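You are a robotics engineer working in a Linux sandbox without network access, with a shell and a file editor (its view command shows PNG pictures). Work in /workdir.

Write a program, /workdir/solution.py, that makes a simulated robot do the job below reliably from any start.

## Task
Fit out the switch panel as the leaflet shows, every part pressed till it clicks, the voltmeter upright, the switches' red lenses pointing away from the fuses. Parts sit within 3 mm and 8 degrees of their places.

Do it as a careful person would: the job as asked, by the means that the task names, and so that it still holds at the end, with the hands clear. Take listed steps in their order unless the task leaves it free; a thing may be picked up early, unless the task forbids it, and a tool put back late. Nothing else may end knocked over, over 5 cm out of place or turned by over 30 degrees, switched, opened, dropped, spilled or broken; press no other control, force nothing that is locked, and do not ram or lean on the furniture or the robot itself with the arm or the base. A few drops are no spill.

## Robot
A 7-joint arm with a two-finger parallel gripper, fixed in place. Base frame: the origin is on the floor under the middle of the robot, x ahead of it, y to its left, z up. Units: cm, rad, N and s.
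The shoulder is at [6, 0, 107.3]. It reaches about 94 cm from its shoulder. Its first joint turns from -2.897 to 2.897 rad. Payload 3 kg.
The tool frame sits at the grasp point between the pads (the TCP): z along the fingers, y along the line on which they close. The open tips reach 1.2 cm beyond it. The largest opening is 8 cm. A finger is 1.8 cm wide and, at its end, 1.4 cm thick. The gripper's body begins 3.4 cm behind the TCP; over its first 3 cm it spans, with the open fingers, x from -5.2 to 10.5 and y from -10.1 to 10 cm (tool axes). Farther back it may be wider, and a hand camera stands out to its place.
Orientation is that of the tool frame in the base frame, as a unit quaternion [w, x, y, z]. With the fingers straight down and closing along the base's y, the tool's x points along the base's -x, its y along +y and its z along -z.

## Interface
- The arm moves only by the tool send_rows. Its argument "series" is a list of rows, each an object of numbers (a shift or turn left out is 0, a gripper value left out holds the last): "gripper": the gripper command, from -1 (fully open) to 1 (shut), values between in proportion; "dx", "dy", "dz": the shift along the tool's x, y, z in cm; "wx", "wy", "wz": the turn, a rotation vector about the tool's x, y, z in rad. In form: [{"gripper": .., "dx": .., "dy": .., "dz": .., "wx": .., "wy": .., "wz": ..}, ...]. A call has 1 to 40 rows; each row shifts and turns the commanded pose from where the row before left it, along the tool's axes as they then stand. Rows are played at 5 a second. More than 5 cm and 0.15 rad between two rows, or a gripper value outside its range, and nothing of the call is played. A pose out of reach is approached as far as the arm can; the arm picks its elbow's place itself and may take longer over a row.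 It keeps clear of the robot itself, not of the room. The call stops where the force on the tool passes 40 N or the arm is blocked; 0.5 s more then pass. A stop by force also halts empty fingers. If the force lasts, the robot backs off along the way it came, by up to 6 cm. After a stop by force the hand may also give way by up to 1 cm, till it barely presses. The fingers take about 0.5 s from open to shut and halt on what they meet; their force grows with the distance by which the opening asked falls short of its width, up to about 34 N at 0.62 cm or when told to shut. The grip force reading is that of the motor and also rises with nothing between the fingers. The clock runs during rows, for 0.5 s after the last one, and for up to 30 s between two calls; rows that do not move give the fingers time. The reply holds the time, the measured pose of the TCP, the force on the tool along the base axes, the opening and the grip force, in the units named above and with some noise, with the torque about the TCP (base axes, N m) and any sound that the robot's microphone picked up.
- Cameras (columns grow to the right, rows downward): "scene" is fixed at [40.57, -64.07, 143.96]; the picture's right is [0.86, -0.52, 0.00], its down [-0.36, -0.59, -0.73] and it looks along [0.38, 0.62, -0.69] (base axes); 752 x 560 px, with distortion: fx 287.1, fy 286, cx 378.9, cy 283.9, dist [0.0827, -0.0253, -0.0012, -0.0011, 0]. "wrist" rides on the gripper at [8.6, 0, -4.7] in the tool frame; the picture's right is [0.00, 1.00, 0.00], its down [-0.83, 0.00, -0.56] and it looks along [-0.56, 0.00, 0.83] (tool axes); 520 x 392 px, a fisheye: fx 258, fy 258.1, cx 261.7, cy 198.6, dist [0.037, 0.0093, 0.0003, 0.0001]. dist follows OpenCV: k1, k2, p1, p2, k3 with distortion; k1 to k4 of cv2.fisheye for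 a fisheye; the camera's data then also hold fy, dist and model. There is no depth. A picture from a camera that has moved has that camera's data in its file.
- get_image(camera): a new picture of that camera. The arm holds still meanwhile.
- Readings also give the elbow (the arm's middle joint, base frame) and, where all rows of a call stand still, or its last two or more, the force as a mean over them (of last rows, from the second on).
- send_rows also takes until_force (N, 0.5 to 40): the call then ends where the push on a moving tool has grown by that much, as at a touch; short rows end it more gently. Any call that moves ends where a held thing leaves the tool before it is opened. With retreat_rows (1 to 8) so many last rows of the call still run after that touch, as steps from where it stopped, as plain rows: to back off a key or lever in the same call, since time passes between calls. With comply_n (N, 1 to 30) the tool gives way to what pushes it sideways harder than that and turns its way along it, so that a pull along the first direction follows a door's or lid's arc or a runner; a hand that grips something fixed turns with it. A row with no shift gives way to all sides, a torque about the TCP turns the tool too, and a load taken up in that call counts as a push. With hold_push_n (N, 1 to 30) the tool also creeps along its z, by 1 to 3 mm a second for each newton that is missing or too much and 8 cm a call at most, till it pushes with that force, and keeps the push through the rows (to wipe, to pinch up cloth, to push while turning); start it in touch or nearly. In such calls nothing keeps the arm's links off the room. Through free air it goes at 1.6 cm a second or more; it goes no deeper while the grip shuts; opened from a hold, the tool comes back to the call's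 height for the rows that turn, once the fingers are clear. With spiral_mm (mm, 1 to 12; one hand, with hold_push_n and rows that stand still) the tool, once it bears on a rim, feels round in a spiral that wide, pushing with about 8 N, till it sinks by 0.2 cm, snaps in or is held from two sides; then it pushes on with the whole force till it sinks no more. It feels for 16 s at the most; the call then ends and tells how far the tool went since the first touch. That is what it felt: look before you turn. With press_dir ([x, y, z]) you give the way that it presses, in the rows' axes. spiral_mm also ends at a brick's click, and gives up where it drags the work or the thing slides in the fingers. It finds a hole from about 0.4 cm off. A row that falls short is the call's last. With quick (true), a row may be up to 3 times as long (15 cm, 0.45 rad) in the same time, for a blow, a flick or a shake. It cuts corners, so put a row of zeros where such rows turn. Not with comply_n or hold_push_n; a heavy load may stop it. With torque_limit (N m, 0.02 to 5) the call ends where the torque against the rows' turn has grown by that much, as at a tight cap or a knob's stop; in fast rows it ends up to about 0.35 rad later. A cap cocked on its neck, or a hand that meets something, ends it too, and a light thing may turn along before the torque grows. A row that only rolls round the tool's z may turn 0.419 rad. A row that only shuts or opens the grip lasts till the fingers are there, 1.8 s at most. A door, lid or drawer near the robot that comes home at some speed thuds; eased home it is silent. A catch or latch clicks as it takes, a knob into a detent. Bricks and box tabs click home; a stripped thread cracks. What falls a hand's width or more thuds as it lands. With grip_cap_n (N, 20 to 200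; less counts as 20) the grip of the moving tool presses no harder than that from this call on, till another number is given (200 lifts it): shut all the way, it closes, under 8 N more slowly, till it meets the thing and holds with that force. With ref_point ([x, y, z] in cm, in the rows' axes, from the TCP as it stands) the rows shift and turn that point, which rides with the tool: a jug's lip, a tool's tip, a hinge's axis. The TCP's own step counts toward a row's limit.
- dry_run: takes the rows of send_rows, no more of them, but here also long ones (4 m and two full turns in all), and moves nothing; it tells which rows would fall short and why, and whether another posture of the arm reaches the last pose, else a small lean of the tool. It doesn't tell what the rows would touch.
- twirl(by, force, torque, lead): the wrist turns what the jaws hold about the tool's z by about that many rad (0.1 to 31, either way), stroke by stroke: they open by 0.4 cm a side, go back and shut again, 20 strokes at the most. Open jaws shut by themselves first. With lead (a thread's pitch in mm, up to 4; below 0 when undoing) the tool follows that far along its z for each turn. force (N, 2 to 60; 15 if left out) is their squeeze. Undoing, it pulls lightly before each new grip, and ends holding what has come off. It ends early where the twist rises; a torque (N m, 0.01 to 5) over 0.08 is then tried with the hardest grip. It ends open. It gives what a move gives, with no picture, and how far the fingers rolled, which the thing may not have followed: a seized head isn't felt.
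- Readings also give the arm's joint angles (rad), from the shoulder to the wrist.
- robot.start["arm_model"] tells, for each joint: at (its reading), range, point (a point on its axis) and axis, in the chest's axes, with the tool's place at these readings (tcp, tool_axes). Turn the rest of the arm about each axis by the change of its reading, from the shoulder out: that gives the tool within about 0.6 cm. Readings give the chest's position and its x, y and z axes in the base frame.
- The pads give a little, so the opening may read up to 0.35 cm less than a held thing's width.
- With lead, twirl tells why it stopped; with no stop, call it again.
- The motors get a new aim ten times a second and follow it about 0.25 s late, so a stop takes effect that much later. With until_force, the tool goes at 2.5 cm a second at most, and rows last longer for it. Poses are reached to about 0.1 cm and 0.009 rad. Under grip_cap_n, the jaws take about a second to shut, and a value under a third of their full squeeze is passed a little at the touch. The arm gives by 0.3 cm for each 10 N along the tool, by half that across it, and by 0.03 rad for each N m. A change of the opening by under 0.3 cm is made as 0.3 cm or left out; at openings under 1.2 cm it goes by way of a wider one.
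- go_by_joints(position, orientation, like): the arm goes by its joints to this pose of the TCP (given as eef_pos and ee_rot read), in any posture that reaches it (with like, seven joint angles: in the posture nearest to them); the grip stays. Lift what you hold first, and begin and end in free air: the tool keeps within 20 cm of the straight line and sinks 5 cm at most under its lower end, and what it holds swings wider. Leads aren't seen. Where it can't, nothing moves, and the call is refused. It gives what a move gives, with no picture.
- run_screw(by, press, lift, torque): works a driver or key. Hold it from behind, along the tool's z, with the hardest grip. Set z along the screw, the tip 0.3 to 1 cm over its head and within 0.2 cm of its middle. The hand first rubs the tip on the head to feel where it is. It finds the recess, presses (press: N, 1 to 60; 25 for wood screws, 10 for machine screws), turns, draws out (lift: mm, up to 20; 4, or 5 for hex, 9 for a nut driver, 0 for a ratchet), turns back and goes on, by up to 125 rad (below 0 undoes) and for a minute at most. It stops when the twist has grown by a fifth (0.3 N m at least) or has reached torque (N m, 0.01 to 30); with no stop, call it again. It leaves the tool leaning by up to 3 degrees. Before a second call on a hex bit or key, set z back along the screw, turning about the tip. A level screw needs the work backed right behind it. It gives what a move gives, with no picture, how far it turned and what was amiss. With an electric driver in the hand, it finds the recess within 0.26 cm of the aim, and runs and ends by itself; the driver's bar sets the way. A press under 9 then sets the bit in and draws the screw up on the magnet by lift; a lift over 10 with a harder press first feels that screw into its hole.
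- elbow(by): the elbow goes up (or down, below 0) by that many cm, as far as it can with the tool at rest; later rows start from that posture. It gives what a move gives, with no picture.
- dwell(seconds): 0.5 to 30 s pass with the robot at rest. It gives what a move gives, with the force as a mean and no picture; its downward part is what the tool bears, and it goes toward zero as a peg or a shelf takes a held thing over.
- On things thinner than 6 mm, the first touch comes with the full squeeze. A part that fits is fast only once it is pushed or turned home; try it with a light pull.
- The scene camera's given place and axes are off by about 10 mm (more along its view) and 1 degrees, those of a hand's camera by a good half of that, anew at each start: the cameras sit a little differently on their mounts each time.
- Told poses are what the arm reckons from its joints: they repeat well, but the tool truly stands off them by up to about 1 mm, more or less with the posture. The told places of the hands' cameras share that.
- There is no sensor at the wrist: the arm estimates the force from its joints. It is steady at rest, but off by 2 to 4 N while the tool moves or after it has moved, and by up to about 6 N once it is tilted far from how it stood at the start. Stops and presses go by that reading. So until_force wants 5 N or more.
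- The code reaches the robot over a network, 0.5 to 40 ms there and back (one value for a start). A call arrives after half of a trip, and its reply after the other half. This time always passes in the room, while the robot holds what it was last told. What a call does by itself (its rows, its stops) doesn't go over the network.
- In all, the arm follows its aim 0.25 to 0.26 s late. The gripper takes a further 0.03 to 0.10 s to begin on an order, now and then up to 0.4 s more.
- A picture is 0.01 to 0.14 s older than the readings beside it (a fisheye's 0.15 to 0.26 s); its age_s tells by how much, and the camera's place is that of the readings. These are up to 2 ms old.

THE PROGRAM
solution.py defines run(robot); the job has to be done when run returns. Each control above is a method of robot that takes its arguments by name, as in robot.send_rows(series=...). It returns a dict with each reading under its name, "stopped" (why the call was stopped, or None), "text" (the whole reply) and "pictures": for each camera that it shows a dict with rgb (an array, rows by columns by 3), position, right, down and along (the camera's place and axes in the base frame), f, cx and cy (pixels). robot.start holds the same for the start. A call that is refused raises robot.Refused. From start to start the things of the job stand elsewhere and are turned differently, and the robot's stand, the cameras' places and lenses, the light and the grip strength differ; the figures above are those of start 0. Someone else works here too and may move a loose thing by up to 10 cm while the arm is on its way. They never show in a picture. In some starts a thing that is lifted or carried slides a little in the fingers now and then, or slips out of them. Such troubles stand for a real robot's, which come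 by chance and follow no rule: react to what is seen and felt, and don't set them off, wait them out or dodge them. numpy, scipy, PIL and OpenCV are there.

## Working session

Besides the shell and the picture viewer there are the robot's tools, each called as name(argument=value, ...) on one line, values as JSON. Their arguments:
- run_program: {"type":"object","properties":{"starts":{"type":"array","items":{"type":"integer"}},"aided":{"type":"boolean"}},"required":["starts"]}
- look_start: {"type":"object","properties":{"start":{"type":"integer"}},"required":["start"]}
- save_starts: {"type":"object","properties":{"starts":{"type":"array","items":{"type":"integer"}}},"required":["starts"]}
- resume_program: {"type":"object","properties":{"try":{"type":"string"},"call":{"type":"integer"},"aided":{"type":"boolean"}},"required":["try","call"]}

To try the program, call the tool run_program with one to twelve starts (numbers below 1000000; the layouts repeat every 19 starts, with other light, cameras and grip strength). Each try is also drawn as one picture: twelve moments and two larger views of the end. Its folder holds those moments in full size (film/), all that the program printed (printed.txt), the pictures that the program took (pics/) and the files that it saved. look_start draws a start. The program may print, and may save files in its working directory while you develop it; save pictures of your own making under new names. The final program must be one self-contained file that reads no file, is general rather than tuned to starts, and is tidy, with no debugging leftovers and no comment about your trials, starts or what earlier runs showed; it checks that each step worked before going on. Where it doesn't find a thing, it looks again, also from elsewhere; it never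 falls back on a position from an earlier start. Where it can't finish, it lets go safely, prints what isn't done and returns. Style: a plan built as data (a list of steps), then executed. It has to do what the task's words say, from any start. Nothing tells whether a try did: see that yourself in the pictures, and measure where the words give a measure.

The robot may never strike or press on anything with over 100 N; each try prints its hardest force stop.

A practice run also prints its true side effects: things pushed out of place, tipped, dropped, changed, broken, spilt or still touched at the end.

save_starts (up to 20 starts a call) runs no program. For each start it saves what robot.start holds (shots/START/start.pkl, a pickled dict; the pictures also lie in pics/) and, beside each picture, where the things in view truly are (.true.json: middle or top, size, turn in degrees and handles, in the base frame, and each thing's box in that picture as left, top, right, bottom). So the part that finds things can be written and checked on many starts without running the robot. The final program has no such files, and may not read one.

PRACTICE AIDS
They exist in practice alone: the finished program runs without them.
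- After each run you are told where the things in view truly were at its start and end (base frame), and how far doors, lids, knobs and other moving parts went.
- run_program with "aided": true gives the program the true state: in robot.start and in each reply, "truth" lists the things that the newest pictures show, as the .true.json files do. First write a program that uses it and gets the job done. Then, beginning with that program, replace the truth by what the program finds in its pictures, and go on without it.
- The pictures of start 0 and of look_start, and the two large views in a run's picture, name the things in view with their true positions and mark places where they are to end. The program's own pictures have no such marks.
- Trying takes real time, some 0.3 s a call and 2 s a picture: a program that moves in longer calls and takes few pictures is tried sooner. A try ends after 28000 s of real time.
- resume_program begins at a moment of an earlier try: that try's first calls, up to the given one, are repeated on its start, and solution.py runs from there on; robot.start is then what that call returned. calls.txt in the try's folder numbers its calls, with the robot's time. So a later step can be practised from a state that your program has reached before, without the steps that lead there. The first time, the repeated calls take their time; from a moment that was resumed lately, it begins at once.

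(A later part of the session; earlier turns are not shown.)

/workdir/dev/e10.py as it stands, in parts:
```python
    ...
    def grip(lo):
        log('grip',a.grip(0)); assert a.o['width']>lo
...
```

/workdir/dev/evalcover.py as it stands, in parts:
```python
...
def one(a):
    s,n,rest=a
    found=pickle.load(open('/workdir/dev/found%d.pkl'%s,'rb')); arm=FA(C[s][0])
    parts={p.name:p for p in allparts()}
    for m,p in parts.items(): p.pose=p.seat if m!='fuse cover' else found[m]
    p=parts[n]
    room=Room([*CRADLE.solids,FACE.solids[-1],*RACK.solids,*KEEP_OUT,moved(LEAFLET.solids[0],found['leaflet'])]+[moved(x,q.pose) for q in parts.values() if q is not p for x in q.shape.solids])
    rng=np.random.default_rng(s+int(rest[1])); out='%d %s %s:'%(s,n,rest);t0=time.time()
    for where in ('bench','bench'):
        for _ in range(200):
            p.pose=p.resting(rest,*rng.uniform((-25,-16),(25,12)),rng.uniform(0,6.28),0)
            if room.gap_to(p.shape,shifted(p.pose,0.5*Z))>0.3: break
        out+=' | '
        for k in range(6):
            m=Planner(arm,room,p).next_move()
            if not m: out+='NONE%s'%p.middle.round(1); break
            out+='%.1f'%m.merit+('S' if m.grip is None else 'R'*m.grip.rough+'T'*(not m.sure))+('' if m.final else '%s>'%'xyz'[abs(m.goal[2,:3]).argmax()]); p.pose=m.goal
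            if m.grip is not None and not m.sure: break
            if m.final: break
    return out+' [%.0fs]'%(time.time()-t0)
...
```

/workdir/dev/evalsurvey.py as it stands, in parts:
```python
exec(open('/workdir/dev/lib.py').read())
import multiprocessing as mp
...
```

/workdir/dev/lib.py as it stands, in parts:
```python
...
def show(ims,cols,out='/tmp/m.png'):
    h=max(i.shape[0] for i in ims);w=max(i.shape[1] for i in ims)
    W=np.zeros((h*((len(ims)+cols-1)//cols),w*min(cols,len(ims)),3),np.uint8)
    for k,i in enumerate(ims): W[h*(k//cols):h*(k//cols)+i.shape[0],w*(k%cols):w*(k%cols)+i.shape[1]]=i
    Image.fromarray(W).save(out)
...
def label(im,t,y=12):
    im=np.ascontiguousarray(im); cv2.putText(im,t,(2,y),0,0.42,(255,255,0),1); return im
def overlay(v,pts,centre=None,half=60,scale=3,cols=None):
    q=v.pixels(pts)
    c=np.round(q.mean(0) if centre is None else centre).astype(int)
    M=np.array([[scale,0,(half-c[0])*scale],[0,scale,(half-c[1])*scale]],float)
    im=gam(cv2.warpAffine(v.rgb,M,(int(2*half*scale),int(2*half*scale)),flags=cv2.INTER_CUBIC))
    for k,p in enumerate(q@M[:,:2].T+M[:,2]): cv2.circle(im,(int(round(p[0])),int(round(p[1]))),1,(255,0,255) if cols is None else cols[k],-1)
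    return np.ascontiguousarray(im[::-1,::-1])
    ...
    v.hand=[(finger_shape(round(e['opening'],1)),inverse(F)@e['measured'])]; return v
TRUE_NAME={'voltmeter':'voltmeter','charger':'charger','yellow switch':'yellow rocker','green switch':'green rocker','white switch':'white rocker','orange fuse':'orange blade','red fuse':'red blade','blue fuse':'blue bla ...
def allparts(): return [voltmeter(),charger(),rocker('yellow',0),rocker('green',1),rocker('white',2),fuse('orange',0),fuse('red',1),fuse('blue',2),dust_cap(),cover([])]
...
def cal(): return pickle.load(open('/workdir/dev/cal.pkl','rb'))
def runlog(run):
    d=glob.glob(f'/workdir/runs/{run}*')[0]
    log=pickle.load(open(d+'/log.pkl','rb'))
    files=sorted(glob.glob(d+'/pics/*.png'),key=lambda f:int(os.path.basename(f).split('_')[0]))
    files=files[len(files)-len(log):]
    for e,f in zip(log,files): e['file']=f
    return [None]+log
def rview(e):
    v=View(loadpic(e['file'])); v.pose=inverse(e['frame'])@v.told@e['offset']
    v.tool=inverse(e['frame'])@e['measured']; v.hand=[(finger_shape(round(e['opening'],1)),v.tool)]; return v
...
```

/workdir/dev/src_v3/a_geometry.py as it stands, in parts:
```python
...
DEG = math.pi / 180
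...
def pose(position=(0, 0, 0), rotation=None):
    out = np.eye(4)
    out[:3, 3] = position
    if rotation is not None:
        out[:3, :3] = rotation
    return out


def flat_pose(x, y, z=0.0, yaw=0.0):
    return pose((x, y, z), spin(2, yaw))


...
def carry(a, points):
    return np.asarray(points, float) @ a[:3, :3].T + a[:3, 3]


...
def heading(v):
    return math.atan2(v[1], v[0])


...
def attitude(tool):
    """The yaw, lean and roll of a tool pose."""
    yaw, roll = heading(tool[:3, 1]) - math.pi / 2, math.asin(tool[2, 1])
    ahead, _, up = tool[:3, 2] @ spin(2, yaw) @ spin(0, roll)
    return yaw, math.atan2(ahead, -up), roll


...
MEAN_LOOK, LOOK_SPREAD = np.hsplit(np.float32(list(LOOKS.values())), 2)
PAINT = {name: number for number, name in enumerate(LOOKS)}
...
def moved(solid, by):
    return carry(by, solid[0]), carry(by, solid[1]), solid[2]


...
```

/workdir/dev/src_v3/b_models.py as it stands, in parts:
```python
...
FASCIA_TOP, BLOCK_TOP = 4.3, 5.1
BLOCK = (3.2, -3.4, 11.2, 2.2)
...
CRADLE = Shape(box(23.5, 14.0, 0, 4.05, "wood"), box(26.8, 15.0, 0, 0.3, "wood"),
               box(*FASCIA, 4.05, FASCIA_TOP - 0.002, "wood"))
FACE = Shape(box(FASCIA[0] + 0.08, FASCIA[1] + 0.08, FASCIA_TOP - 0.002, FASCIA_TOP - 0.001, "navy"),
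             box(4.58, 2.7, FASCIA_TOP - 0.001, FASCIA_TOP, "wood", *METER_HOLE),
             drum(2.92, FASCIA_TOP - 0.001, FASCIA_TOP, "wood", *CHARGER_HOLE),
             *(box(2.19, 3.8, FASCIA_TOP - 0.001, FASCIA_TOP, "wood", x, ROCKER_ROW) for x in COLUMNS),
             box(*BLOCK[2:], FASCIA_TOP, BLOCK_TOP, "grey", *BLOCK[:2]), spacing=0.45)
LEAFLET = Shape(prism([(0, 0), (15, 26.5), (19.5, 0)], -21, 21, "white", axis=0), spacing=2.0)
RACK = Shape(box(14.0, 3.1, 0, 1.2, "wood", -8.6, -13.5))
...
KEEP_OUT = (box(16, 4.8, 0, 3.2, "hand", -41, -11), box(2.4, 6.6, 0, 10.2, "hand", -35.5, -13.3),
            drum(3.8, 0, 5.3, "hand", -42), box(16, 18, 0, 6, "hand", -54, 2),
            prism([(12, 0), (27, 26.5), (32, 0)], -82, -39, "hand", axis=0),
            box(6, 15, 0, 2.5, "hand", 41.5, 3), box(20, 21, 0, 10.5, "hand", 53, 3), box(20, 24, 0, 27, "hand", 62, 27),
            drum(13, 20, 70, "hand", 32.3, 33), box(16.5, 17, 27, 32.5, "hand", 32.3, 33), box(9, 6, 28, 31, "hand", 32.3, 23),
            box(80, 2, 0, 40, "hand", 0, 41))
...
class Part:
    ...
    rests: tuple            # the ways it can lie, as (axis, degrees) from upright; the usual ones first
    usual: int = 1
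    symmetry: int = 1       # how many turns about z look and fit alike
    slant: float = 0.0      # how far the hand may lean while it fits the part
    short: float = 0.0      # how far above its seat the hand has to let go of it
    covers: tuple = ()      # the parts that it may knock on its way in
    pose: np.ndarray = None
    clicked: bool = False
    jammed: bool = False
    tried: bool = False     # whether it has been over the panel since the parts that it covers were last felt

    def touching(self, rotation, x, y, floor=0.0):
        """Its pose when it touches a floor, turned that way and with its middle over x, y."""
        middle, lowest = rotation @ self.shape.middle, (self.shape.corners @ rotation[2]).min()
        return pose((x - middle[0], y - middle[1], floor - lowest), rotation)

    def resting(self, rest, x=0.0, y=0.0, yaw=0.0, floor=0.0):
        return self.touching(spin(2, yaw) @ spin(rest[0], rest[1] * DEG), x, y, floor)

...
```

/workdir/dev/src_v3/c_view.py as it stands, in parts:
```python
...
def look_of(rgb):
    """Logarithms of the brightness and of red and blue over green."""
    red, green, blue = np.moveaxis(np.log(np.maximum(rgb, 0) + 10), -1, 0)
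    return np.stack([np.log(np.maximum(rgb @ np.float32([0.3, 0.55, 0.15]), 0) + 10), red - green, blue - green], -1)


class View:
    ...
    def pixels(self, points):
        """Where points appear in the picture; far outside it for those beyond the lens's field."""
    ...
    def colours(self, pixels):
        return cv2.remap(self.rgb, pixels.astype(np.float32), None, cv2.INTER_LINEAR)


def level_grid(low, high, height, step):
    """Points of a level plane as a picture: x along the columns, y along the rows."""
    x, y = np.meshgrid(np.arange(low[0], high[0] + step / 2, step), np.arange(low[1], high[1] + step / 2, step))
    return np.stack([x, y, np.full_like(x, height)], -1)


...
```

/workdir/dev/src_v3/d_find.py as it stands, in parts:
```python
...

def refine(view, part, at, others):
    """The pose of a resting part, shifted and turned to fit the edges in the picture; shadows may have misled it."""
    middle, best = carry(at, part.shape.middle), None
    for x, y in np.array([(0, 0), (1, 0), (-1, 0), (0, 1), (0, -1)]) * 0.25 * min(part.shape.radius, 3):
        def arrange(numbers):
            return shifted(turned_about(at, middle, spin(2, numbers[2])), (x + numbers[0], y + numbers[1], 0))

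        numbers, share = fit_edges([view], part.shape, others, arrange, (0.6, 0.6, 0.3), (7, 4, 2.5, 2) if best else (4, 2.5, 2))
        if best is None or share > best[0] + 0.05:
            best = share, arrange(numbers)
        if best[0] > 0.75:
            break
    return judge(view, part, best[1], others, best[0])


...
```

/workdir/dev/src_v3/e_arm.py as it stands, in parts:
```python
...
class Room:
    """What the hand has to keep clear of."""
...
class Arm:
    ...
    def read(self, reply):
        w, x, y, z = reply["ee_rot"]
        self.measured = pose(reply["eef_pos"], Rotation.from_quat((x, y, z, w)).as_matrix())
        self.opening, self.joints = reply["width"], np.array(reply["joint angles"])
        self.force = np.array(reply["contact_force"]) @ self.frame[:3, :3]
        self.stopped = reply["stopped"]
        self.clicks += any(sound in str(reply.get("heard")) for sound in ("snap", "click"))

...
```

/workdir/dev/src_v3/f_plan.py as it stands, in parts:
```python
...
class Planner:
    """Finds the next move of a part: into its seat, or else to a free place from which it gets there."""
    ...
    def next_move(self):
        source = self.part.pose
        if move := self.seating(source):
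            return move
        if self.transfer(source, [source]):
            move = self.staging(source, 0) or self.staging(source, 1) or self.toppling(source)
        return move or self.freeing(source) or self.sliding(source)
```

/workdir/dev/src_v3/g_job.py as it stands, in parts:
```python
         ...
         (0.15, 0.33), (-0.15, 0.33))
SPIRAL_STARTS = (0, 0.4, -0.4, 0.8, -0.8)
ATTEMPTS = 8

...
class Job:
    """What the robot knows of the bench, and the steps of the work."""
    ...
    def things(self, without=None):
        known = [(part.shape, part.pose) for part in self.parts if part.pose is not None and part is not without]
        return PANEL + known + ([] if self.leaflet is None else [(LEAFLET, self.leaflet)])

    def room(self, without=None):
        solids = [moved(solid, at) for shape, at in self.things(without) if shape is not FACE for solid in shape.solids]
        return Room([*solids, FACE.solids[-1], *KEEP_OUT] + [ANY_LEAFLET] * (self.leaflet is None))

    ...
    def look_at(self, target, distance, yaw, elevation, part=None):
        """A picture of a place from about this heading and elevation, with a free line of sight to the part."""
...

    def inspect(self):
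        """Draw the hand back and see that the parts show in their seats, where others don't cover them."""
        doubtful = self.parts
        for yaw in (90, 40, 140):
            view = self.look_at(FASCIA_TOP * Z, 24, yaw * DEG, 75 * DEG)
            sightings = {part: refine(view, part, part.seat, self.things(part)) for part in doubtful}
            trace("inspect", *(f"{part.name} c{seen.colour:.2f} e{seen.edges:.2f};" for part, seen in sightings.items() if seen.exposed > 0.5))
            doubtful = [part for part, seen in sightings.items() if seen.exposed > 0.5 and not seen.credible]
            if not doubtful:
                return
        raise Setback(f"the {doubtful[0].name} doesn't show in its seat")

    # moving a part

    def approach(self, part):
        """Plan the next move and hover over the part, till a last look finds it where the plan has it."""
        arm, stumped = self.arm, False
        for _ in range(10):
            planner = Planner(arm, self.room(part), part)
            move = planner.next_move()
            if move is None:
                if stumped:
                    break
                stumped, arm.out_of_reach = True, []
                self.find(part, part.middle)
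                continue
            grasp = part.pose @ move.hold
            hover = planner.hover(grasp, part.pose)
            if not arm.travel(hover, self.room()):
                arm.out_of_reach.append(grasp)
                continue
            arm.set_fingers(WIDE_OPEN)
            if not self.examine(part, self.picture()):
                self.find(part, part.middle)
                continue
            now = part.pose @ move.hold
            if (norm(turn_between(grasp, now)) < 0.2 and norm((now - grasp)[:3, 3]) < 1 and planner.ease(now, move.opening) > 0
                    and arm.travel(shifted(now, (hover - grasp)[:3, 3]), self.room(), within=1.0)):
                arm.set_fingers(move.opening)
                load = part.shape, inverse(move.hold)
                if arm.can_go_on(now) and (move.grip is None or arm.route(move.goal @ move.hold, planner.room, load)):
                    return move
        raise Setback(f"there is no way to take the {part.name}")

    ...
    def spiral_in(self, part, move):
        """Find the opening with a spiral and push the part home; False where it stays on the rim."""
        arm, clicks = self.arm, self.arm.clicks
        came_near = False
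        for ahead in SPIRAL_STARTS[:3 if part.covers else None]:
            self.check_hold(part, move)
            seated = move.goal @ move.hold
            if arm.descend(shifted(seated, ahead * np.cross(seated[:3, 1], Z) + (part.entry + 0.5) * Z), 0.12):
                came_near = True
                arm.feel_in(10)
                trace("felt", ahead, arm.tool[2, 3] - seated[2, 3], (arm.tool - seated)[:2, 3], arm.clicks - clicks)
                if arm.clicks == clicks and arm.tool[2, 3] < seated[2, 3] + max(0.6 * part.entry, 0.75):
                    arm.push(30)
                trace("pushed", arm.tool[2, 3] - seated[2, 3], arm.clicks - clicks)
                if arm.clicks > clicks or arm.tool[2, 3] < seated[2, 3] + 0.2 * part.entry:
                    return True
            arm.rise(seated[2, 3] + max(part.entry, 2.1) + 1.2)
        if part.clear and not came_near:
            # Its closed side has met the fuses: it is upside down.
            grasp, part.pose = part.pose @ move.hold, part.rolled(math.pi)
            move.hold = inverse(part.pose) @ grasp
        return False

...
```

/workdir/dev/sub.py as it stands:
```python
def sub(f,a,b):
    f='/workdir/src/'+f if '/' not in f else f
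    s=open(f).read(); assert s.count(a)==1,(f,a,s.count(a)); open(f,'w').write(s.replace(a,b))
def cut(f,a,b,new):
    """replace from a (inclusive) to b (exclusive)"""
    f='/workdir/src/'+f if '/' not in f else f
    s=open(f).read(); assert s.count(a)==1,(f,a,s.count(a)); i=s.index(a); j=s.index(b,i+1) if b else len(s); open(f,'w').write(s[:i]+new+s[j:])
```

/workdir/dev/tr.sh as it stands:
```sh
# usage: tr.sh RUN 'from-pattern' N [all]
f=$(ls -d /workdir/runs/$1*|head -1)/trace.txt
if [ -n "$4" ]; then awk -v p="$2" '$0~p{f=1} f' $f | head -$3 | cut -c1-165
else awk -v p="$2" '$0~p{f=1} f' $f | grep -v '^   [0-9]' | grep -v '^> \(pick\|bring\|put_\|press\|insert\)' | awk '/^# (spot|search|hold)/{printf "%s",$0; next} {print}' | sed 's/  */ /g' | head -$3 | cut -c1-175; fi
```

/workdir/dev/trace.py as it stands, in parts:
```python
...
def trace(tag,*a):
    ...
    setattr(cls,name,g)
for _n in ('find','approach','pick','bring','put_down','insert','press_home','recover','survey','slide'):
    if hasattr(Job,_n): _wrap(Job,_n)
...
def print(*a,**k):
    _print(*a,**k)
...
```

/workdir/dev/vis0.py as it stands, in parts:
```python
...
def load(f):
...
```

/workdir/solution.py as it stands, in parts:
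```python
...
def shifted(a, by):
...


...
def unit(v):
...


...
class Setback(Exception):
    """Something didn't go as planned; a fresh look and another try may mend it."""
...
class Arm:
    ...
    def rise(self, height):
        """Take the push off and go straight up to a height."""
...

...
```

```bash
cat /tmp/bash_jobs.1000/2b925cdbbbeb/stdout; echo; cat /tmp/plan_a.txt
```

```text
1c1
< 0 cha:3.8 vol:4.0 whi:4.8>3.0>4.0 gre:4.3>3.4>4.0 yel:3.4>4.0 blu:4.2>1.9 red:4.8>2.0 ora:3.6>2.2 dus:4.1 fus:4.2 
---
> 0 cha:3.8 vol:4.0 whi:4.8>3.0>4.0 gre:4.3>3.4>4.0 yel:3.4>4.0 blu:4.2>1.9 red:4.8>2.0 ora:3.4>2.2 dus:4.1 fus:4.2 
3c3
< 2 cha:3.6 vol:4.4>4.0 whi:3.7>4.0 gre:3.8>3.7>4.0 yel:3.6>4.0 blu:4.3>2.2 red:2.9R>2.3 ora:3.2R>2.3 dus:4.3 fus:4.2 
---
> 2 cha:3.6 vol:4.4>4.0 whi:3.7>4.0 gre:3.8>3.7>4.0 yel:3.6>4.0 blu:4.3>2.2 red:2.9R>2.3 ora:2.8R>4.7>2.3 dus:4.3 fus:4.2 
5c5
< 4 cha:4.0 vol:4.0 whi:3.1>2.5>4.0 gre:3.3>4.0 yel:4.8>3.7>4.0 blu:4.6>2.1 red:4.6>2.3 ora:2.3 dus:4.3 fus:4.2 
---
> 4 cha:4.0 vol:4.0 whi:3.1>2.5>4.0 gre:3.3>4.0 yel:4.8>3.7>4.0 blu:4.6>2.1 red:4.6>2.3 ora:2.3 dus:4.3 fus:3.4 
12,14c12,14
< 11 cha:3.5 vol:4.0 whi:2.5>1.9>4.0 gre:4.4>2.9>4.0 yel:4.8>2.4>4.0 blu:4.8>1.6 red:4.0>2.3 ora:4.3>1.3 dus:4.3 fus:4.2 
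< 12 cha:4.0 vol:4.0 whi:3.9>3.7>4.0 gre:3.5>2.9>4.0 yel:4.8>3.7>4.0 blu:4.7>2.3 red:4.0R>2.1 ora:4.8>2.3 dus:4.1 fus:4.3>4.2 
< 13 cha:4.0 vol:4.0 whi:3.3>2.5>4.0 gre:2.1R>2.7>4.0 yel:3.7>4.0 blu:1.2R>4.8>1.7 red:4.8>1.4 ora:4.8>1.9 dus:3.8 fus:4.2 
---
> 11 cha:3.5 vol:4.0 whi:2.4>1.9>4.0 gre:4.4>2.9>4.0 yel:4.8>2.4>4.0 blu:4.8>1.6 red:4.0>2.3 ora:4.3>1.3 dus:4.3 fus:4.2 
> 12 cha:4.0 vol:4.0 whi:3.9>3.7>4.0 gre:3.5>2.9>4.0 yel:4.8>3.7>4.0 blu:4.3>2.3 red:4.0R>2.1 ora:4.8>2.3 dus:4.1 fus:4.3>4.2 
> 13 cha:4.0 vol:4.0 whi:3.3>2.5>4.0 gre:2.1R>2.7>4.0 yel:3.7>4.0 blu:NONE[ 5.9 11.3  0.2] red:4.8>1.4 ora:4.8>1.9 dus:3.8 fus:4.2 
17c17
< 16 cha:4.0 vol:3.8 whi:-1.4R>2.7>4.0 gre:4.7>3.0>4.0 yel:4.8>3.6>4.0 blu:4.2>2.3 red:4.3>2.3 ora:4.8>1.6 dus:4.3 fus:4.1>4.2 
---
> 16 cha:4.0 vol:3.8 whi:-1.9R>2.7>4.0 gre:4.7>3.0>4.0 yel:4.8>3.6>4.0 blu:4.2>2.3 red:4.3>2.3 ora:4.8>1.6 dus:4.3 fus:4.1>4.2 
21,23c21,23
< real	6m40.769s
< user	13m3.988s
< sys	0m0.967s
---
> real	5m4.089s
> user	10m2.408s
> sys	0m0.691s
2

0 cha:3.8 vol:4.0 whi:4.8>3.0>4.0 gre:4.3>3.4>4.0 yel:3.4>4.0 blu:4.2>1.9 red:4.8>2.0 ora:3.6>2.2 dus:4.1 fus:4.2 [43s]
1 cha:4.0 vol:4.0 whi:4.8>3.5>4.0 gre:4.7>3.5>4.0 yel:3.9>3.7>4.0 blu:4.3>2.1 red:4.8>1.9 ora:2.3 dus:4.3 fus:3.5 [55s]
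2 cha:3.6 vol:4.4>4.0 whi:3.7>4.0 gre:3.8>3.7>4.0 yel:3.6>4.0 blu:4.3>2.2 red:2.9R>2.3 ora:3.2R>2.3 dus:4.3 fus:4.2 [36s]
3 cha:4.2>4.0 vol:3.4 whi:4.6>3.1>4.0 gre:3.9>3.0>4.0 yel:2.8>4.0 blu:2.1R>2.2 red:4.8>2.3 ora:4.8>2.3 dus:4.3 fus:2.2>4.2 [88s]
4 cha:4.0 vol:4.0 whi:3.1>2.5>4.0 gre:3.3>4.0 yel:4.8>3.7>4.0 blu:4.6>2.1 red:4.6>2.3 ora:2.3 dus:4.3 fus:4.2 [44s]
5 cha:4.0 vol:4.0 whi:4.6>3.4>4.0 gre:3.7>4.0 yel:3.5>4.0 blu:4.8>2.3 red:3.6>2.3 ora:2.3 dus:4.3 fus:4.1 [26s]
6 cha:4.0 vol:4.0 whi:2.7>4.0 gre:2.9>4.0 yel:1.6R>2.5>4.0 blu:4.8>1.2 red:4.3>2.0 ora:3.9R>1.5 dus:4.3 fus:4.2 [32s]
7 cha:4.0 vol:4.0 whi:4.0>1.9>4.0 gre:2.9>4.0 yel:3.7>4.0 blu:0.0S>3.9>2.1 red:4.1>2.3 ora:3.2R>2.3 dus:4.3 fus:4.3>4.2 [62s]
8 cha:4.0 vol:2.5>4.0 whi:2.3>2.8>4.0 gre:4.6>3.0>4.0 yel:3.9>3.7>4.0 blu:4.6>2.1 red:2.9R>4.8>2.0 ora:2.9R>2.0 dus:4.3 fus:4.2 [78s]
9 cha:4.6>4.0 vol:4.0 whi:4.7>2.6>4.0 gre:3.3>4.0 yel:3.8>2.9>4.0 blu:4.2>1.7 red:3.6>2.1 ora:4.5>2.2 dus:4.3 fus:4.2 [72s]
10 cha:4.0 vol:4.0 whi:2.7>4.0 gre:3.7>4.0 yel:3.6>3.7>4.0 blu:2.3 red:3.9>2.3 ora:2.6R>2.3 dus:4.0 fus:4.2 [16s]
11 cha:3.5 vol:4.0 whi:2.5>1.9>4.0 gre:4.4>2.9>4.0 yel:4.8>2.4>4.0 blu:4.8>1.6 red:4.0>2.3 ora:4.3>1.3 dus:4.3 fus:4.2 [40s]
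12 cha:4.0 vol:4.0 whi:3.9>3.7>4.0 gre:3.5>2.9>4.0 yel:4.8>3.7>4.0 blu:4.7>2.3 red:4.0R>2.1 ora:4.8>2.3 dus:4.1 fus:4.3>4.2 [42s]
13 cha:4.0 vol:4.0 whi:3.3>2.5>4.0 gre:2.1R>2.7>4.0 yel:3.7>4.0 blu:1.2R>4.8>1.7 red:4.8>1.4 ora:4.8>1.9 dus:3.8 fus:4.2 [45s]
14 cha:4.0 vol:4.0 whi:3.1>4.0 gre:4.8>3.7>4.0 yel:3.7>4.0 blu:3.3R>1.9 red:4.6>2.0 ora:4.8>2.2 dus:4.3 fus:2.2 [14s]
15 cha:4.0 vol:4.0 whi:2.9>4.0 gre:2.2>4.0 yel:3.0>4.0 blu:3.9R>1.9 red:3.3R>2.1 ora:4.8>2.3 dus:4.3 fus:3.1>4.2 [14s]
16 cha:4.0 vol:3.8 whi:-1.4R>2.7>4.0 gre:4.7>3.0>4.0 yel:4.8>3.6>4.0 blu:4.2>2.3 red:4.3>2.3 ora:4.8>1.6 dus:4.3 fus:4.1>4.2 [46s]
17 cha:3.8 vol:3.2 whi:1.4>4.0 gre:4.8>3.7>4.0 yel:4.8>3.7>4.0 blu:3.7R>2.3 red:4.8>2.3 ora:4.1R>2.3 dus:4.3 fus:4.2 [20s]
18 cha:4.0 vol:4.0 whi:1.3>4.0 gre:3.7>4.0 yel:3.9>3.4>4.0 blu:4.5>2.0 red:4.0>1.6 ora:3.6R>2.3 dus:4.3 fus:2.8 [15s]

real	6m40.769s
user	13m3.988s
sys	0m0.967s
```

```bash
cd /workdir; cat > /tmp/frag.py <<'E'
exec(open('/workdir/dev/lib.py').read())
C=cal()
ORDER=['charger','voltmeter','white switch','green switch','yellow switch','blue fuse','red fuse','orange fuse','dust cap','fuse cover']
class FA(Arm):
    def __init__(s,F): s.frame=F; s.out_of_reach=[]
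def one(a):
    s,n,dx,dy,dyaw=a
    found=pickle.load(open('/workdir/dev/found%d.pkl'%s,'rb')); arm=FA(C[s][0])
    parts={p.name:p for p in allparts()}
    for k,p in parts.items(): p.pose=found[k] if ORDER.index(k)>=ORDER.index(n) else p.seat
    p=parts[n]; t0=time.time()
    room=Room([*CRADLE.solids,FACE.solids[-1],*RACK.solids,*KEEP_OUT,moved(LEAFLET.solids[0],found['leaflet']@flat_pose(dx,dy,0,dyaw*DEG))]+[moved(x,q.pose) for q in parts.values() if q is not p for x in q.shape.solids])
    m=Planner(arm,room,p).next_move()
    return a,(m and ('%.1f'%m.merit+('S' if m.grip is None else 'R'*m.grip.rough),(np.array(attitude(p.pose@m.hold))/DEG).round().tolist())),round(time.time()-t0)
import multiprocessing as mp
cv2.setNumThreads(1)
f=pickle.load(open('/workdir/dev/found13.pkl','rb')); print(f['leaflet'][:3,3],heading(f['leaflet'][:2,0])/DEG)
with mp.Pool(2) as P:
    for o in P.imap(one,[(13,'blue fuse',dx,dy,0) for dx in (0,0.6,1.2,1.8) for dy in (0,-0.25,-0.5)]): print(o,flush=True)
E
timeout 550 python /tmp/frag.py; ls runs | grep -E 'start(13|32|51)$'; python - <<'E'
import glob
print([d for d in sorted(glob.glob('/workdir/runs/*')) if d.split('start')[-1].isdigit() and int(d.split('start')[-1])%19==13])
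E
```

```text
[-14.8  15.2   0. ] -2.0
((13, 'blue fuse', 0, 0, 0), ('1.2R', [-270.0, -10.0, 0.0]), 16)
((13, 'blue fuse', 0, -0.25, 0), ('0.0S', [-270.0, 0.0, 0.0]), 27)
((13, 'blue fuse', 0, -0.5, 0), ('0.0S', [-270.0, 0.0, 0.0]), 31)
((13, 'blue fuse', 0.6, 0, 0), ('1.2R', [-270.0, -10.0, 0.0]), 24)
((13, 'blue fuse', 0.6, -0.25, 0), None, 19)
((13, 'blue fuse', 0.6, -0.5, 0), None, 23)
((13, 'blue fuse', 1.2, 0, 0), ('1.2R', [-270.0, -10.0, 0.0]), 19)
((13, 'blue fuse', 1.2, -0.25, 0), None, 23)
((13, 'blue fuse', 1.2, -0.5, 0), None, 32)
((13, 'blue fuse', 1.8, 0, 0), ('1.2R', [-270.0, -10.0, 0.0]), 23)
((13, 'blue fuse', 1.8, -0.25, 0), None, 25)
((13, 'blue fuse', 1.8, -0.5, 0), None, 24)
016_start13
025_start13
033_start13
039_start13
040_start13
041_start13
['/workdir/runs/016_start13', '/workdir/runs/025_start13', '/workdir/runs/033_start13', '/workdir/runs/039_start13', '/workdir/runs/040_start13', '/workdir/runs/041_start13', '/workdir/runs/053_start20001', '/workdir/runs/056_start20001']
```

```bash
cd /workdir; sh dev/tr.sh 056_start20001 'approach blue fuse' 24; python - <<'E'
import pickle,numpy as np
log=pickle.load(open('/workdir/runs/056_start20001/log.pkl','rb')); print(log[-1]['leaflet'].round(2))
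E
```

```text
[[  1.     0.03   0.   -14.4 ]
 [ -0.03   1.     0.    14.8 ]
 [  0.     0.     1.     0.  ]
 [  0.     0.     0.     1.  ]]
```

```bash
cd /workdir; cat runs/056_start20001/printed.txt; tail -5 runs/056_start20001/trace.txt; cat runs/053_start20001/printed.txt; wc -l runs/053_start20001/calls.txt; ls runs/053_start20001 runs/053_start20001/film
```

```text
   77 t116 r2 [ 18.27 -14.81   8.83] F[ 2.1 -0.6  1.5] w8.00  
   78 picture 20
# spot fuse cover 
      [sup 0.8 col 0.77 edge 0.62 exp 1.00] [ 18.36 -14.82   1.24] yaw 155.2 true-est [-0.23 -0.09 -0.04] tyaw -25 tilt 0
= 270 15 55 -90 0.62 [ 0.17  0.18 -0.04]
The panel is fitted out.
662 runs/053_start20001/calls.txt
runs/053_start20001:
calls.txt
film
film.png
pics
printed.txt
solution.py

runs/053_start20001/film:
00_0s.png
01_30s.png
02_72s.png
03_117s.png
04_170s.png
05_217s.png
06_305s.png
07_376s.png
08_519s.png
09_717s.png
10_796s.png
11_887s.png
```

```bash
cd /workdir; cat src/c_view.py | sed -n 1,100p; cat > /tmp/fu.py <<'E'
exec(open('dev/lib.py').read())
ims=[]
for d in sorted(glob.glob('runs/0[3-6]*')):
    try:
        if 'fitted out' not in open(d+'/printed.txt').read() or '# inspect' not in open(d+'/trace.txt').read(): continue
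        L=runlog(os.path.basename(d))
    except Exception as e: continue
    e=L[-1]; v=rview(e); out=[]
    for p in allparts():
        if not p.short: continue
        top=carry(p.seat,level_grid((-0.7,-0.15),(0.7,0.15),1.92,0.15).reshape(-1,3))
        lk=lambda pts:look_of(v.colours(v.pixels(pts[None])))[0].mean(0)
        a=lk(top); b=(lk(top+2*X*(1 if p.seat[0,3]<5 else -1)))
        out.append((a-b)[1:].round(2).tolist())
    print(os.path.basename(d),out)
    ims.append(label(overlay(v,np.array([[3.2,-3.4,6.3]]),half=55,scale=2)[25:-25].copy(),os.path.basename(d)))
show(ims[-30:],6)
print({k:MEAN_LOOK[PAINT[k]] for k in ('blue','red','orange')})
E
python /tmp/fu.py
```

```text
# ---------------------------------------------------------------- pictures

def look_of(rgb):
    """Logarithms of the brightness and of red and blue over green."""
    red, green, blue = np.moveaxis(np.log(np.maximum(rgb, 0) + 10), -1, 0)
    return np.stack([np.log(np.maximum(rgb @ np.float32([0.3, 0.55, 0.15]), 0) + 10), red - green, blue - green], -1)


class View:
    """A picture with its lens, the pose that it was taken from and the things that may hide a part in it."""

    def __init__(self, picture):
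        axes = Rotation.from_matrix(np.array([picture[key] for key in ("right", "down", "along")]).T)
        self.told = self.pose = pose(picture["position"], axes.as_matrix())
        self.rgb = np.asarray(picture["rgb"], np.float32)
        self.light = (self.rgb / 255) ** 2.2
        self.focal = np.array([picture["f"], picture.get("fy", picture["f"])])
        self.centre = np.array([picture["cx"], picture["cy"]]) - 0.5
        self.dist = np.r_[picture.get("dist", []), np.zeros(5)]
        self.fisheye = picture.get("model") == "fisheye"
        self.hand, self.bench = [], None

    @property
    def eye(self):
        return self.pose[:3, 3]

    def aim(self, height):
        """Where the picture's middle meets a level plane."""
        return self.eye + self.pose[:3, 2] * (height - self.eye[2]) / self.pose[2, 2]

    def pixels(self, points):
        """Where points appear in the picture; far outside it for those beyond the lens's field."""
        local = (points - self.eye) @ self.pose[:3, :3]
        side, k = local[..., :2], self.dist
        angle = np.arctan2(norm(side), local[..., 2])
        if self.fisheye:
            flat = unit(side) * (angle * np.polyval([k[3], k[2], k[1], k[0], 1], angle ** 2))[..., None]
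        else:
            slope = np.tan(np.minimum(angle, 1.1))
            flat = unit(side) * (slope * np.polyval([k[4], k[1], k[0], 1], slope ** 2))[..., None]
        return np.where((angle < 1.05)[..., None], self.centre + self.focal * flat, -99.0)

    def covers(self, pixels):
        return ((pixels > 2) & (pixels < np.array(self.rgb.shape[1::-1]) - 3)).all(-1)

    def colours(self, pixels):
        return cv2.remap(self.rgb, pixels.astype(np.float32), None, cv2.INTER_LINEAR)


def level_grid(low, high, height, step):
    """Points of a level plane as a picture: x along the columns, y along the rows."""
    x, y = np.meshgrid(np.arange(low[0], high[0] + step / 2, step), np.arange(low[1], high[1] + step / 2, step))
    return np.stack([x, y, np.full_like(x, height)], -1)


def find_panel(view, low, high, height, step, yaws):
    """The best match of the dark fascia in its wooden rim, from -1 to 1, and the bench frame that it gives."""
    grid = level_grid(low, high, height + FASCIA_TOP, step)
    pixels = view.pixels(grid)
    light = np.log(view.colours(pixels) + 10)
    warmth, brightness = light[..., 0] - light[..., 2], light.mean(-1)
    reach = math.ceil(15 / step)
    around = level_grid([-reach * step] * 2, [reach * step] * 2, 0, step)
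    best = -1, None
    for yaw in yaws:
        x, y, _ = np.moveaxis(around @ spin(2, yaw), -1, 0)
        outside = np.maximum(abs(x) - FASCIA[0] / 2, abs(y) - FASCIA[1] / 2)
        rim = outside > 0
        block = (abs(x - BLOCK[0]) < BLOCK[2] / 2) & (abs(y - BLOCK[1]) < BLOCK[3] / 2)
        holes = (abs(y - 2.5) < 1.6) & (abs(x) < 8.5)
        mask = (outside < 1.2).astype(np.float32)
        score = 0
        for image, pattern in ((warmth, rim + 0.25 * block + 0.3 * holes), (brightness, rim + 0.8 * block)):
            area = mask.sum()
            pattern = (pattern - (pattern * mask).sum() / area) * mask
            mean, square = (cv2.filter2D(image ** power, -1, mask / area) for power in (1, 2))
            spread = np.sqrt(np.maximum(square - mean ** 2, 0) + 0.01)
            score = score + cv2.filter2D(image, -1, pattern / math.sqrt((pattern ** 2).sum() * area)) / spread / 2
        score[~view.covers(pixels)] = -1
        at = np.unravel_index(score.argmax(), score.shape)
        if score[at] > best[0]:
            best = score[at], flat_pose(*grid[at][:2], height, yaw)
    return best


# ---------------------------------------------------------------- fitting edges

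EDGE_WEIGHTS = np.array([0.6, 1.0, 1.0])


def find_edges(view, shape, at, others, reach):
    """For the shape's points on visible borders between two paints, the nearest such border in the picture.

    Gives those points, the pixels found, the directions across the borders and whether each was found.
    """
    points, tangents = carry(at, shape.points), shape.tangents @ at[:3, :3].T
    rays, distance = unit(points - view.eye), norm(points - view.eye)
    aside = unit(np.cross(rays, tangents)) * 1.2 / view.focal[0]
032_start1 [[0.20999999344348907, -0.14000000059604645], [0.2800000011920929, -0.029999999329447746], [-0.09000000357627869, 0.1899999976158142]]
033_start6 [[0.25, -0.18000000715255737], [0.2800000011920929, -0.009999999776482582], [-0.05000000074505806, 0.14000000059604645]]
033_start7 [[0.2199999988079071, -0.15000000596046448], [0.27000001072883606, -0.019999999552965164], [-0.05999999865889549, 0.15000000596046448]]
038_start16 [[0.20999999344348907, -0.1599999964237213], [0.25999999046325684, -0.019999999552965164], [-0.05000000074505806, 0.15000000596046448]]
038_start8 [[0.25999999046325684, -0.20000000298023224], [0.3400000035762787, -0.019999999552965164], [-0.07999999821186066, 0.1899999976158142]]
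039_start10 [[0.20999999344348907, -0.15000000596046448], [0.2199999988079071, -0.019999999552965164], [-0.05000000074505806, 0.12999999523162842]]
039_start11 [[0.27000001072883606, -0.25], [0.3499999940395355, -0.029999999329447746], [-0.07000000029802322, 0.20000000298023224]]
039_start12 [[0.2199999988079071, -0.18000000715255737], [0.30000001192092896, -0.029999999329447746], [-0.07000000029802322, 0.1599999964237213]]
039_start14 [[0.20999999344348907, -0.15000000596046448], [0.25, -0.019999999552965164], [-0.05000000074505806, 0.12999999523162842]]
039_start5 [[0.23000000417232513, -0.17000000178813934], [0.27000001072883606, -0.019999999552965164], [-0.05999999865889549, 0.14000000059604645]]
039_start9 [[0.2199999988079071, -0.1599999964237213], [0.2800000011920929, -0.009999999776482582], [-0.05999999865889549, 0.1599999964237213]]
041_start0 [[0.23000000417232513, -0.1599999964237213], [0.25, -0.009999999776482582], [-0.05000000074505806, 0.12999999523162842]]
041_start13 [[0.3799999952316284, -1.1100000143051147], [1.0199999809265137, -0.20999999344348907], [-0.6499999761581421, 0.5099999904632568]]
041_start2 [[0.4000000059604645, -1.2100000381469727], [1.1399999856948853, -0.20999999344348907], [-0.6600000262260437, 0.4099999964237213]]
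041_start4 [[0.41999998688697815, -1.0], [1.0299999713897705, -0.15000000596046448], [-0.5, 0.4099999964237213]]
044_start5 [[0.2199999988079071, -0.15000000596046448], [0.2800000011920929, -0.009999999776482582], [-0.07000000029802322, 0.1599999964237213]]
045_start5 [[0.4099999964237213, -1.0199999809265137], [1.0199999809265137, -0.09000000357627869], [-0.4699999988079071, 0.3799999952316284]]
046_start5 [[0.25, -0.18000000715255737], [0.28999999165534973, -0.019999999552965164], [-0.05999999865889549, 0.15000000596046448]]
047_start15 [[0.20999999344348907, -0.14000000059604645], [0.25, -0.019999999552965164], [-0.05999999865889549, 0.14000000059604645]]
047_start17 [[0.23999999463558197, -0.1599999964237213], [0.28999999165534973, -0.009999999776482582], [-0.05999999865889549, 0.15000000596046448]]
047_start18 [[0.2199999988079071, -0.14000000059604645], [0.23999999463558197, -0.009999999776482582], [-0.03999999910593033, 0.12999999523162842]]
047_start3 [[0.23999999463558197, -0.1899999976158142], [0.30000001192092896, -0.009999999776482582], [-0.05999999865889549, 0.18000000715255737]]
048_start12 [[0.1899999976158142, -0.11999999731779099], [0.23000000417232513, -0.019999999552965164], [-0.05000000074505806, 0.14000000059604645]]
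048_start17 [[-0.27000001072883606, 1.0800000429153442], [-0.0, -0.05000000074505806], [0.009999999776482582, -0.10000000149011612]]
048_start18 [[0.41999998688697815, -0.9300000071525574], [0.029999999329447746, -0.019999999552965164], [-0.44999998807907104, 0.4000000059604645]]
048_start9 [[0.2199999988079071, -0.17000000178813934], [0.25999999046325684, -0.009999999776482582], [-0.05000000074505806, 0.15000000596046448]]
049_start10 [[0.2199999988079071, -0.1599999964237213], [0.23999999463558197, -0.019999999552965164], [-0.05000000074505806, 0.12999999523162842]]
049_start14 [[0.1899999976158142, -0.12999999523162842], [0.23999999463558197, -0.019999999552965164], [-0.03999999910593033, 0.12999999523162842]]
049_start16 [[0.20999999344348907, -0.1599999964237213], [0.27000001072883606, -0.009999999776482582], [-0.05999999865889549, 0.15000000596046448]]
049_start17 [[0.23000000417232513, -0.15000000596046448], [0.28999999165534973, -0.009999999776482582], [-0.07000000029802322, 0.15000000596046448]]
049_start6 [[0.23999999463558197, -0.18000000715255737], [0.2800000011920929, -0.019999999552965164], [-0.05999999865889549, 0.15000000596046448]]
049_start7 [[0.23000000417232513, -0.17000000178813934], [0.2800000011920929, -0.019999999552965164], [-0.05999999865889549, 0.1599999964237213]]
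051_start6614 [[0.23999999463558197, -0.17000000178813934], [0.27000001072883606, -0.009999999776482582], [-0.05000000074505806, 0.12999999523162842]]
052_start19001 [[0.23000000417232513, -0.15000000596046448], [0.23999999463558197, -0.019999999552965164], [-0.05999999865889549, 0.14000000059604645]]
052_start19002 [[0.23999999463558197, -0.1599999964237213], [0.27000001072883606, -0.009999999776482582], [-0.07000000029802322, 0.14000000059604645]]
052_start19003 [[0.23999999463558197, -0.17000000178813934], [0.28999999165534973, -0.019999999552965164], [-0.05999999865889549, 0.1599999964237213]]
052_start19004 [[0.2199999988079071, -0.1599999964237213], [0.27000001072883606, -0.009999999776482582], [-0.05999999865889549, 0.17000000178813934]]
055_start20006 [[0.23999999463558197, -0.18000000715255737], [0.30000001192092896, -0.019999999552965164], [-0.07999999821186066, 0.18000000715255737]]
055_start20007 [[-0.0, 0.0], [0.25999999046325684, -0.0], [-0.0, 0.0]]
059_start20007 [[0.23000000417232513, -0.15000000596046448], [0.25999999046325684, -0.009999999776482582], [-0.05999999865889549, 0.1599999964237213]]
060_start20004 [[0.23999999463558197, -0.1899999976158142], [0.3100000023841858, -0.009999999776482582], [-0.07000000029802322, 0.17000000178813934]]
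060_start20007 [[0.23999999463558197, -0.17000000178813934], [0.3100000023841858, -0.009999999776482582], [-0.07000000029802322, 0.17000000178813934]]
{'blue': array([-0.33, -0.87,  0.6 ], dtype=float32), 'red': array([-0.43,  1.45, -0.25], dtype=float32), 'orange': array([ 0.12,  0.59, -1.45], dtype=float32)}
```

```bash
cd /workdir; sh dev/tr.sh 059_start20007 'approach fuse cover' 120 | grep -v '^# spot' | cut -c1-150
```

```text
> approach fuse cover
# plan fuse cover final w2.72 o4.12 rough False merit 4.2 pick [44. 0. 0.] place [0. 0. 0.] at [ 3.2 -3.4 4.3] hold [0. 0. 2.3]
! error 1.0
# hold fuse cover [ 3.22 -3.38 8.81] yaw 0.2 true-est [-1.06 -0.01 0.09] tyaw 1 tilt 0 
 [ 3.09 -3.38 8.76] yaw 0.2 true-est [-0.93 -0.01 0.14] tyaw 1 tilt 0 0.44 [ 0.08 -0. 0.05 -2.43]
# hold fuse cover [ 3.23 -3.39 8.78] yaw -0.2 true-est [-1.06 -0. 0.02] tyaw 0 tilt 2 
 [ 3.19 -3.39 8.68] yaw -0.2 true-est [-1.03 -0. 0.12] tyaw 0 tilt 2 0.39 [ 0.02 -0. 0.1 -0.5 ]
# felt 0.40 0.29 [ 0.61 -0.03] 0
# pushed 0.28 0
# hold fuse cover [ 3.81 -3.37 8.86] yaw 2.1 true-est [-1.05 -0.02 0.14] tyaw 1 tilt 5 
 [ 3.72 -3.37 8.9 ] yaw 2.1 true-est [-0.96 -0.01 0.1 ] tyaw 1 tilt 5 0.44 [ 0.17 -0. -0.05 4.68]
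# felt -0.40 0.93 [-0.76 0.06] 0
# pushed 0.93 0
! Setback: the fuse cover doesn't enter its seat.
> recover
# touch True [-0.05 -0. 0.5 ] 0.49
# pressed [-0.01 0.16 0.14] 0
# touch True [-0.02 -0.01 0.42] 0.49
# pressed [0.01 0.17 0.16] 0
# touch True [-0.05 0.05 0.44] 0.49
# pressed [0.03 0.2 0.09] 0
> approach fuse cover
# plan fuse cover final w2.72 o4.12 rough False merit 3.7 pick [44. 0. 0.] place [0. 0. 0.] at [ 3.2 -3.4 4.3] hold [0. 0. 2.3]
! error -1.0
! Setback: the fuse cover slipped out.
> recover
> find fuse cover
# search fuse cover [ 3.57 -4.78 5.54] yaw 135.1 true-est [ 0.6 -0.41 0.66] tyaw -47 tilt 21
# space fuse cover 
 [sup 14.1 col 0.31 edge 0.58 exp 1.00] [ 4.14 -5.04 6.16] yaw 132.6 true-est [ 0.03 -0.14 0.04] tyaw -47 tilt 21
> approach fuse cover
# plan fuse cover stage w2.72 o4.12 rough False merit 3.2 pick [-230. 0. 0.] place [ -3. -17. 10.] at [ 26. -15. 0.] hold [4.8 0. 1.76]
! error 0.55
> approach fuse cover
# plan fuse cover final w2.72 o4.12 rough False merit 4.2 pick [0. 0. 0.] place [0. 0. 0.] at [ 3.2 -3.4 4.3] hold [0. 0. 2.3]
# hold fuse cover [ 3.17 -3.35 8.78] yaw 0.2 true-est [-0.01 -0.04 0.02] tyaw 180 tilt 1 
 [ 3.24 -3.35 8.73] yaw 0.2 true-est [-0.07 -0.04 0.07] tyaw 180 tilt 1 0.63 [-0.09 -0. 0.05 -1.3 ]
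# felt 0 0.14 [-0.01 -0.13] 0
# pushed -0.04 1
# inspect voltmeter c0.97 e0.87; white switch c0.65 e0.86; green switch c0.78 e0.85; yellow switch c0.88 e0.80; dust cap c0.79 e0.85; fuse cover c0.38
! The panel is fitted out.
! unfitted [] calls 224 cpu 26
```

```bash
cd /workdir; cat > /tmp/ed.py <<'E'
exec(open('dev/sub.py').read())
G='g_job.py'
sub(G,'''    def room(self, without=None):
        solids = [moved(solid, at) for shape, at in self.things(without) if shape is not FACE for solid in shape.solids]
''','''    def room(self, without=None, leeway=0.0):
        """What the hand keeps clear of; with leeway, it may brush the loose leaflet back by that much."""
        solids = [moved(solid, shifted(at, leeway * Y) if shape is LEAFLET else at)
                  for shape, at in self.things(without) if shape is not FACE for solid in shape.solids]
''')
sub(G,'''        arm, stumped = self.arm, False
        for _ in range(10):
            planner = Planner(arm, self.room(part), part)
            move = planner.next_move()
            if move is None:
                if stumped:
                    break
                stumped, arm.out_of_reach = True, []
''','''        arm, leeway = self.arm, 0.0
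        for _ in range(10):
            planner = Planner(arm, self.room(part, leeway), part)
            move = planner.next_move()
            if move is None:
                if leeway >= 1:
                    break
                leeway, arm.out_of_reach = leeway + 0.5, []
''')
sub(G,'''        came_near = False
        for ahead in SPIRAL_STARTS[:3 if part.covers else None]:
''','''        came_near, first = False, COVER_STARTS[part.misses % len(COVER_STARTS)] if part.covers else 0
        for ahead in np.add(SPIRAL_STARTS, first):
''')
sub(G,'''            arm.rise(seated[2, 3] + max(part.entry, 2.1) + 1.2)
''','''            arm.rise(seated[2, 3] + max(part.entry, 2.1) + 1.2)
            if came_near and part.covers:
                break   # what it covers has to be felt before the next try
        part.misses += 1
''')
sub(G,'''SPIRAL_STARTS = (0, 0.4, -0.4, 0.8, -0.8)
''','''SPIRAL_STARTS, COVER_STARTS = (0, 0.4, -0.4, 0.8, -0.8), (0, 0, 0.3, -0.3)
''')
sub('b_models.py','''    jammed: bool = False
''','''    jammed: bool = False
    misses: int = 0         # how often it has failed to enter its seat
''')
cut(G,'    def inspect(self):','    # moving a part','''    def shows_fitted(self, view, part):
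        """Whether the picture bears out a part in its seat, as far as others don't hide it."""
        if any(part in other.covers for other in self.parts):
            return tint(view, part, part.seat) > 0.06
        seen = refine(view, part, part.seat, self.things(part))
        return seen.credible or seen.exposed <= 0.5

    def inspect(self):
        """Draw the hand back and see that the parts show in their seats."""
        doubtful = self.parts
        for yaw in (90, 40, 140):
            view = self.look_at(FASCIA_TOP * Z, 24, yaw * DEG, 75 * DEG)
            trace("inspect", *(f"{part.name} {tint(view, part, part.seat):.2f};" for part in doubtful if part.short))
            doubtful = [part for part in doubtful if not self.shows_fitted(view, part)]
            if not doubtful:
                return
        raise Setback(f"the {doubtful[0].name} doesn't show in its seat")

''')
sub('d_find.py','''def refine(view, part, at, others):
''','''def tint(view, part, at):
    """How strongly a part's paint shows through the milky cover at its top, against a place beside it."""
    top = carry(at, level_grid((-0.7, -0.15), (0.7, 0.15), part.shape.corners[:, 2].max(), 0.15))
    beside = top + 2 * X * (1 if at[0, 3] < BLOCK[0] else -1)
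    here, there = (look_of(view.colours(view.pixels(points))).mean((0, 1)) for points in (top, beside))
    return (here - there)[1:] @ unit(MEAN_LOOK[PAINT[part.marks[0]]][1:])


def refine(view, part, at, others):
''')
E
python /tmp/ed.py; cat > /tmp/fu.py <<'E'
exec(open('dev/lib.py').read())
for d in sorted(glob.glob('runs/0[3-6]*')):
    try:
        if 'fitted out' not in open(d+'/printed.txt').read() or '# inspect' not in open(d+'/trace.txt').read(): continue
        L=runlog(os.path.basename(d))
    except Exception as e: continue
    v=rview(L[-1]); print(os.path.basename(d),np.array([tint(v,p,p.seat) for p in allparts() if p.short]).round(2),end=' | ')
E
python /tmp/fu.py; sh dev/final.sh; python /tmp/c.py; sed -i "s/^for _n in ('find'/for _n in ('find'/" dev/trace.py; python dev/resume.py 060_start20007 'fuse cover'; cat >> solution.py <<'E'

_errs=[0.5,-0.55,0.5]
_pick=Job.pick
def _pk(s,part,move):
    if part.clear and _errs: e=_errs.pop(0); part.pose=part.pose@pose(e*X); print('error',e)
    return _pick(s,part,move)
Job.pick=_pk
E
```

```text
032_start1 [0.21 0.26 0.18] | 033_start6 [0.26 0.27 0.12] | 033_start7 [0.22 0.26 0.13] | 038_start16 [0.23 0.25 0.13] | 038_start8 [0.28 0.32 0.18] | 039_start10 [0.22 0.21 0.12] | 039_start11 [0.34 0.34 0.18] | 039_start12 [0.25 0.28 0.15] | 039_start14 [0.22 0.24 0.11] | 039_start5 [0.24 0.25 0.12] | 039_start9 [0.23 0.26 0.14] | 041_start0 [0.23 0.24 0.12] | 041_start13 [1.17 1.01 0.83] | 041_start2 [1.27 1.12 0.78] | 041_start4 [1.08 1.01 0.64] | 044_start5 [0.22 0.27 0.14] | 045_start5 [1.1  0.98 0.6 ] | 046_start5 [0.26 0.27 0.13] | 047_start15 [0.21 0.24 0.13] | 047_start17 [0.24 0.28 0.14] | 047_start18 [0.21 0.23 0.11] | 047_start3 [0.27 0.28 0.15] | 048_start12 [0.19 0.22 0.12] | 048_start17 [-1.1  -0.01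 -0.07] | 048_start18 [1.02 0.01 0.6 ] | 048_start9 [0.24 0.25 0.13] | 049_start10 [0.23 0.23 0.12] | 049_start14 [0.19 0.22 0.11] | 049_start16 [0.22 0.25 0.13] | 049_start17 [0.23 0.28 0.14] | 049_start6 [0.26 0.27 0.13] | 049_start7 [0.24 0.27 0.14] | 051_start6614 [0.25 0.26 0.12] | 052_start19001 [0.23 0.24 0.13] | 052_start19002 [0.24 0.26 0.14] | 052_start19003 [0.25 0.28 0.14] | 052_start19004 [0.23 0.25 0.15] | 055_start20006 [0.25 0.28 0.16] | 055_start20007 [-0.    0.25  0.  ] | 059_start20007 [0.23 0.25 0.14] | 060_start20004 [0.26 0.3  0.15] | 060_start20007 [0.25 0.29 0.15] | 0
1745 solution.py
a85356d490e4374dd35e0bd7733b5dfb  solution.py
unused def run
undefined set()
0 34 130
[]
060_start20007 533
```

resume_program(try="060_start20007", call=533, aided=true)

```text
start 20007: the program ran to its end; ended at 1300 s after 436 calls; force stops 0; side effects: none; picture: runs/061_start20007/film.png
truly, at the start (base frame, cm): battery voltmeter middle [59.3, 11.9, 75.4], turned 42.0 degrees; round charger middle [82.1, -19.3, 75.7], turned 61.0 degrees; yellow rocker switch middle [55.4, -27.6, 75.2], turned 167.0 degrees; green rocker switch middle [73.7, -24.6, 75.2], turned -94.0 degrees; white rocker switch middle [73.5, -35.3, 75.2], turned -147.0 degrees; orange blade fuse middle [86.4, -27.3, 74.3], turned -141.0 degrees; red blade fuse middle [68.2, 16.6, 74.3], turned 170.0 degrees; blue blade fuse middle [68.2, -25.1, 74.3], turned 25.0 degrees; clear fuse cover middle [57.2, -14.4, 75.2], turned -46.0 degrees; black dust cap middle [84.1, -9.1, 75.0], turned 6.0 degrees; swivel spout middle [58.7, 27.5, 79.3], turned -90.0 degrees; switch panel fascia middle [72.0, -8.0, 78.2], turned -90.0 degrees
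truly, at the end (base frame, cm): battery voltmeter middle [74.6, -1.6, 77.7], turned -90.0 degrees; yellow rocker switch middle [74.3, -7.2, 77.9], turned -90.0 degrees; green rocker switch middle [74.3, -11.2, 77.9], turned -90.0 degrees; white rocker switch middle [74.3, -15.2, 77.9], turned -90.0 degrees; orange blade fuse middle [68.6, -7.3, 79.4], turned -90.0 degrees; red blade fuse middle [68.5, -11.2, 79.4], turned -90.0 degrees; blue blade fuse middle [68.5, -15.2, 79.4], turned -90.0 degrees; clear fuse cover middle [68.5, -11.2, 79.6], turned -90.0 degrees; black dust cap middle [69.4, -1.6, 79.4], turned 12.0 degrees; switch panel fascia middle [71.9, -8.0, 78.2], turned -90.0 degrees; leaflet middle [101.5, -12.9, 87.3], turned -92.0 degrees; swivel spout middle [58.7, 27.5, 79.3], turned -90.0 degrees; walnut wedge middle [70.7, -47.5, 75.1], turned 0.0 degrees; walnut wedge middle [79.7, -47.5, 75.1], turned 0.0 degrees
error 0.5
Setback: the fuse cover doesn't enter its seat.
error -0.55
Setback: the fuse cover doesn't enter its seat.
error 0.5
Setback: the fuse cover doesn't enter its seat.
Setback: the fuse cover doesn't enter its seat.
The panel is fitted out.
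unfitted [] calls 434 cpu 32
```

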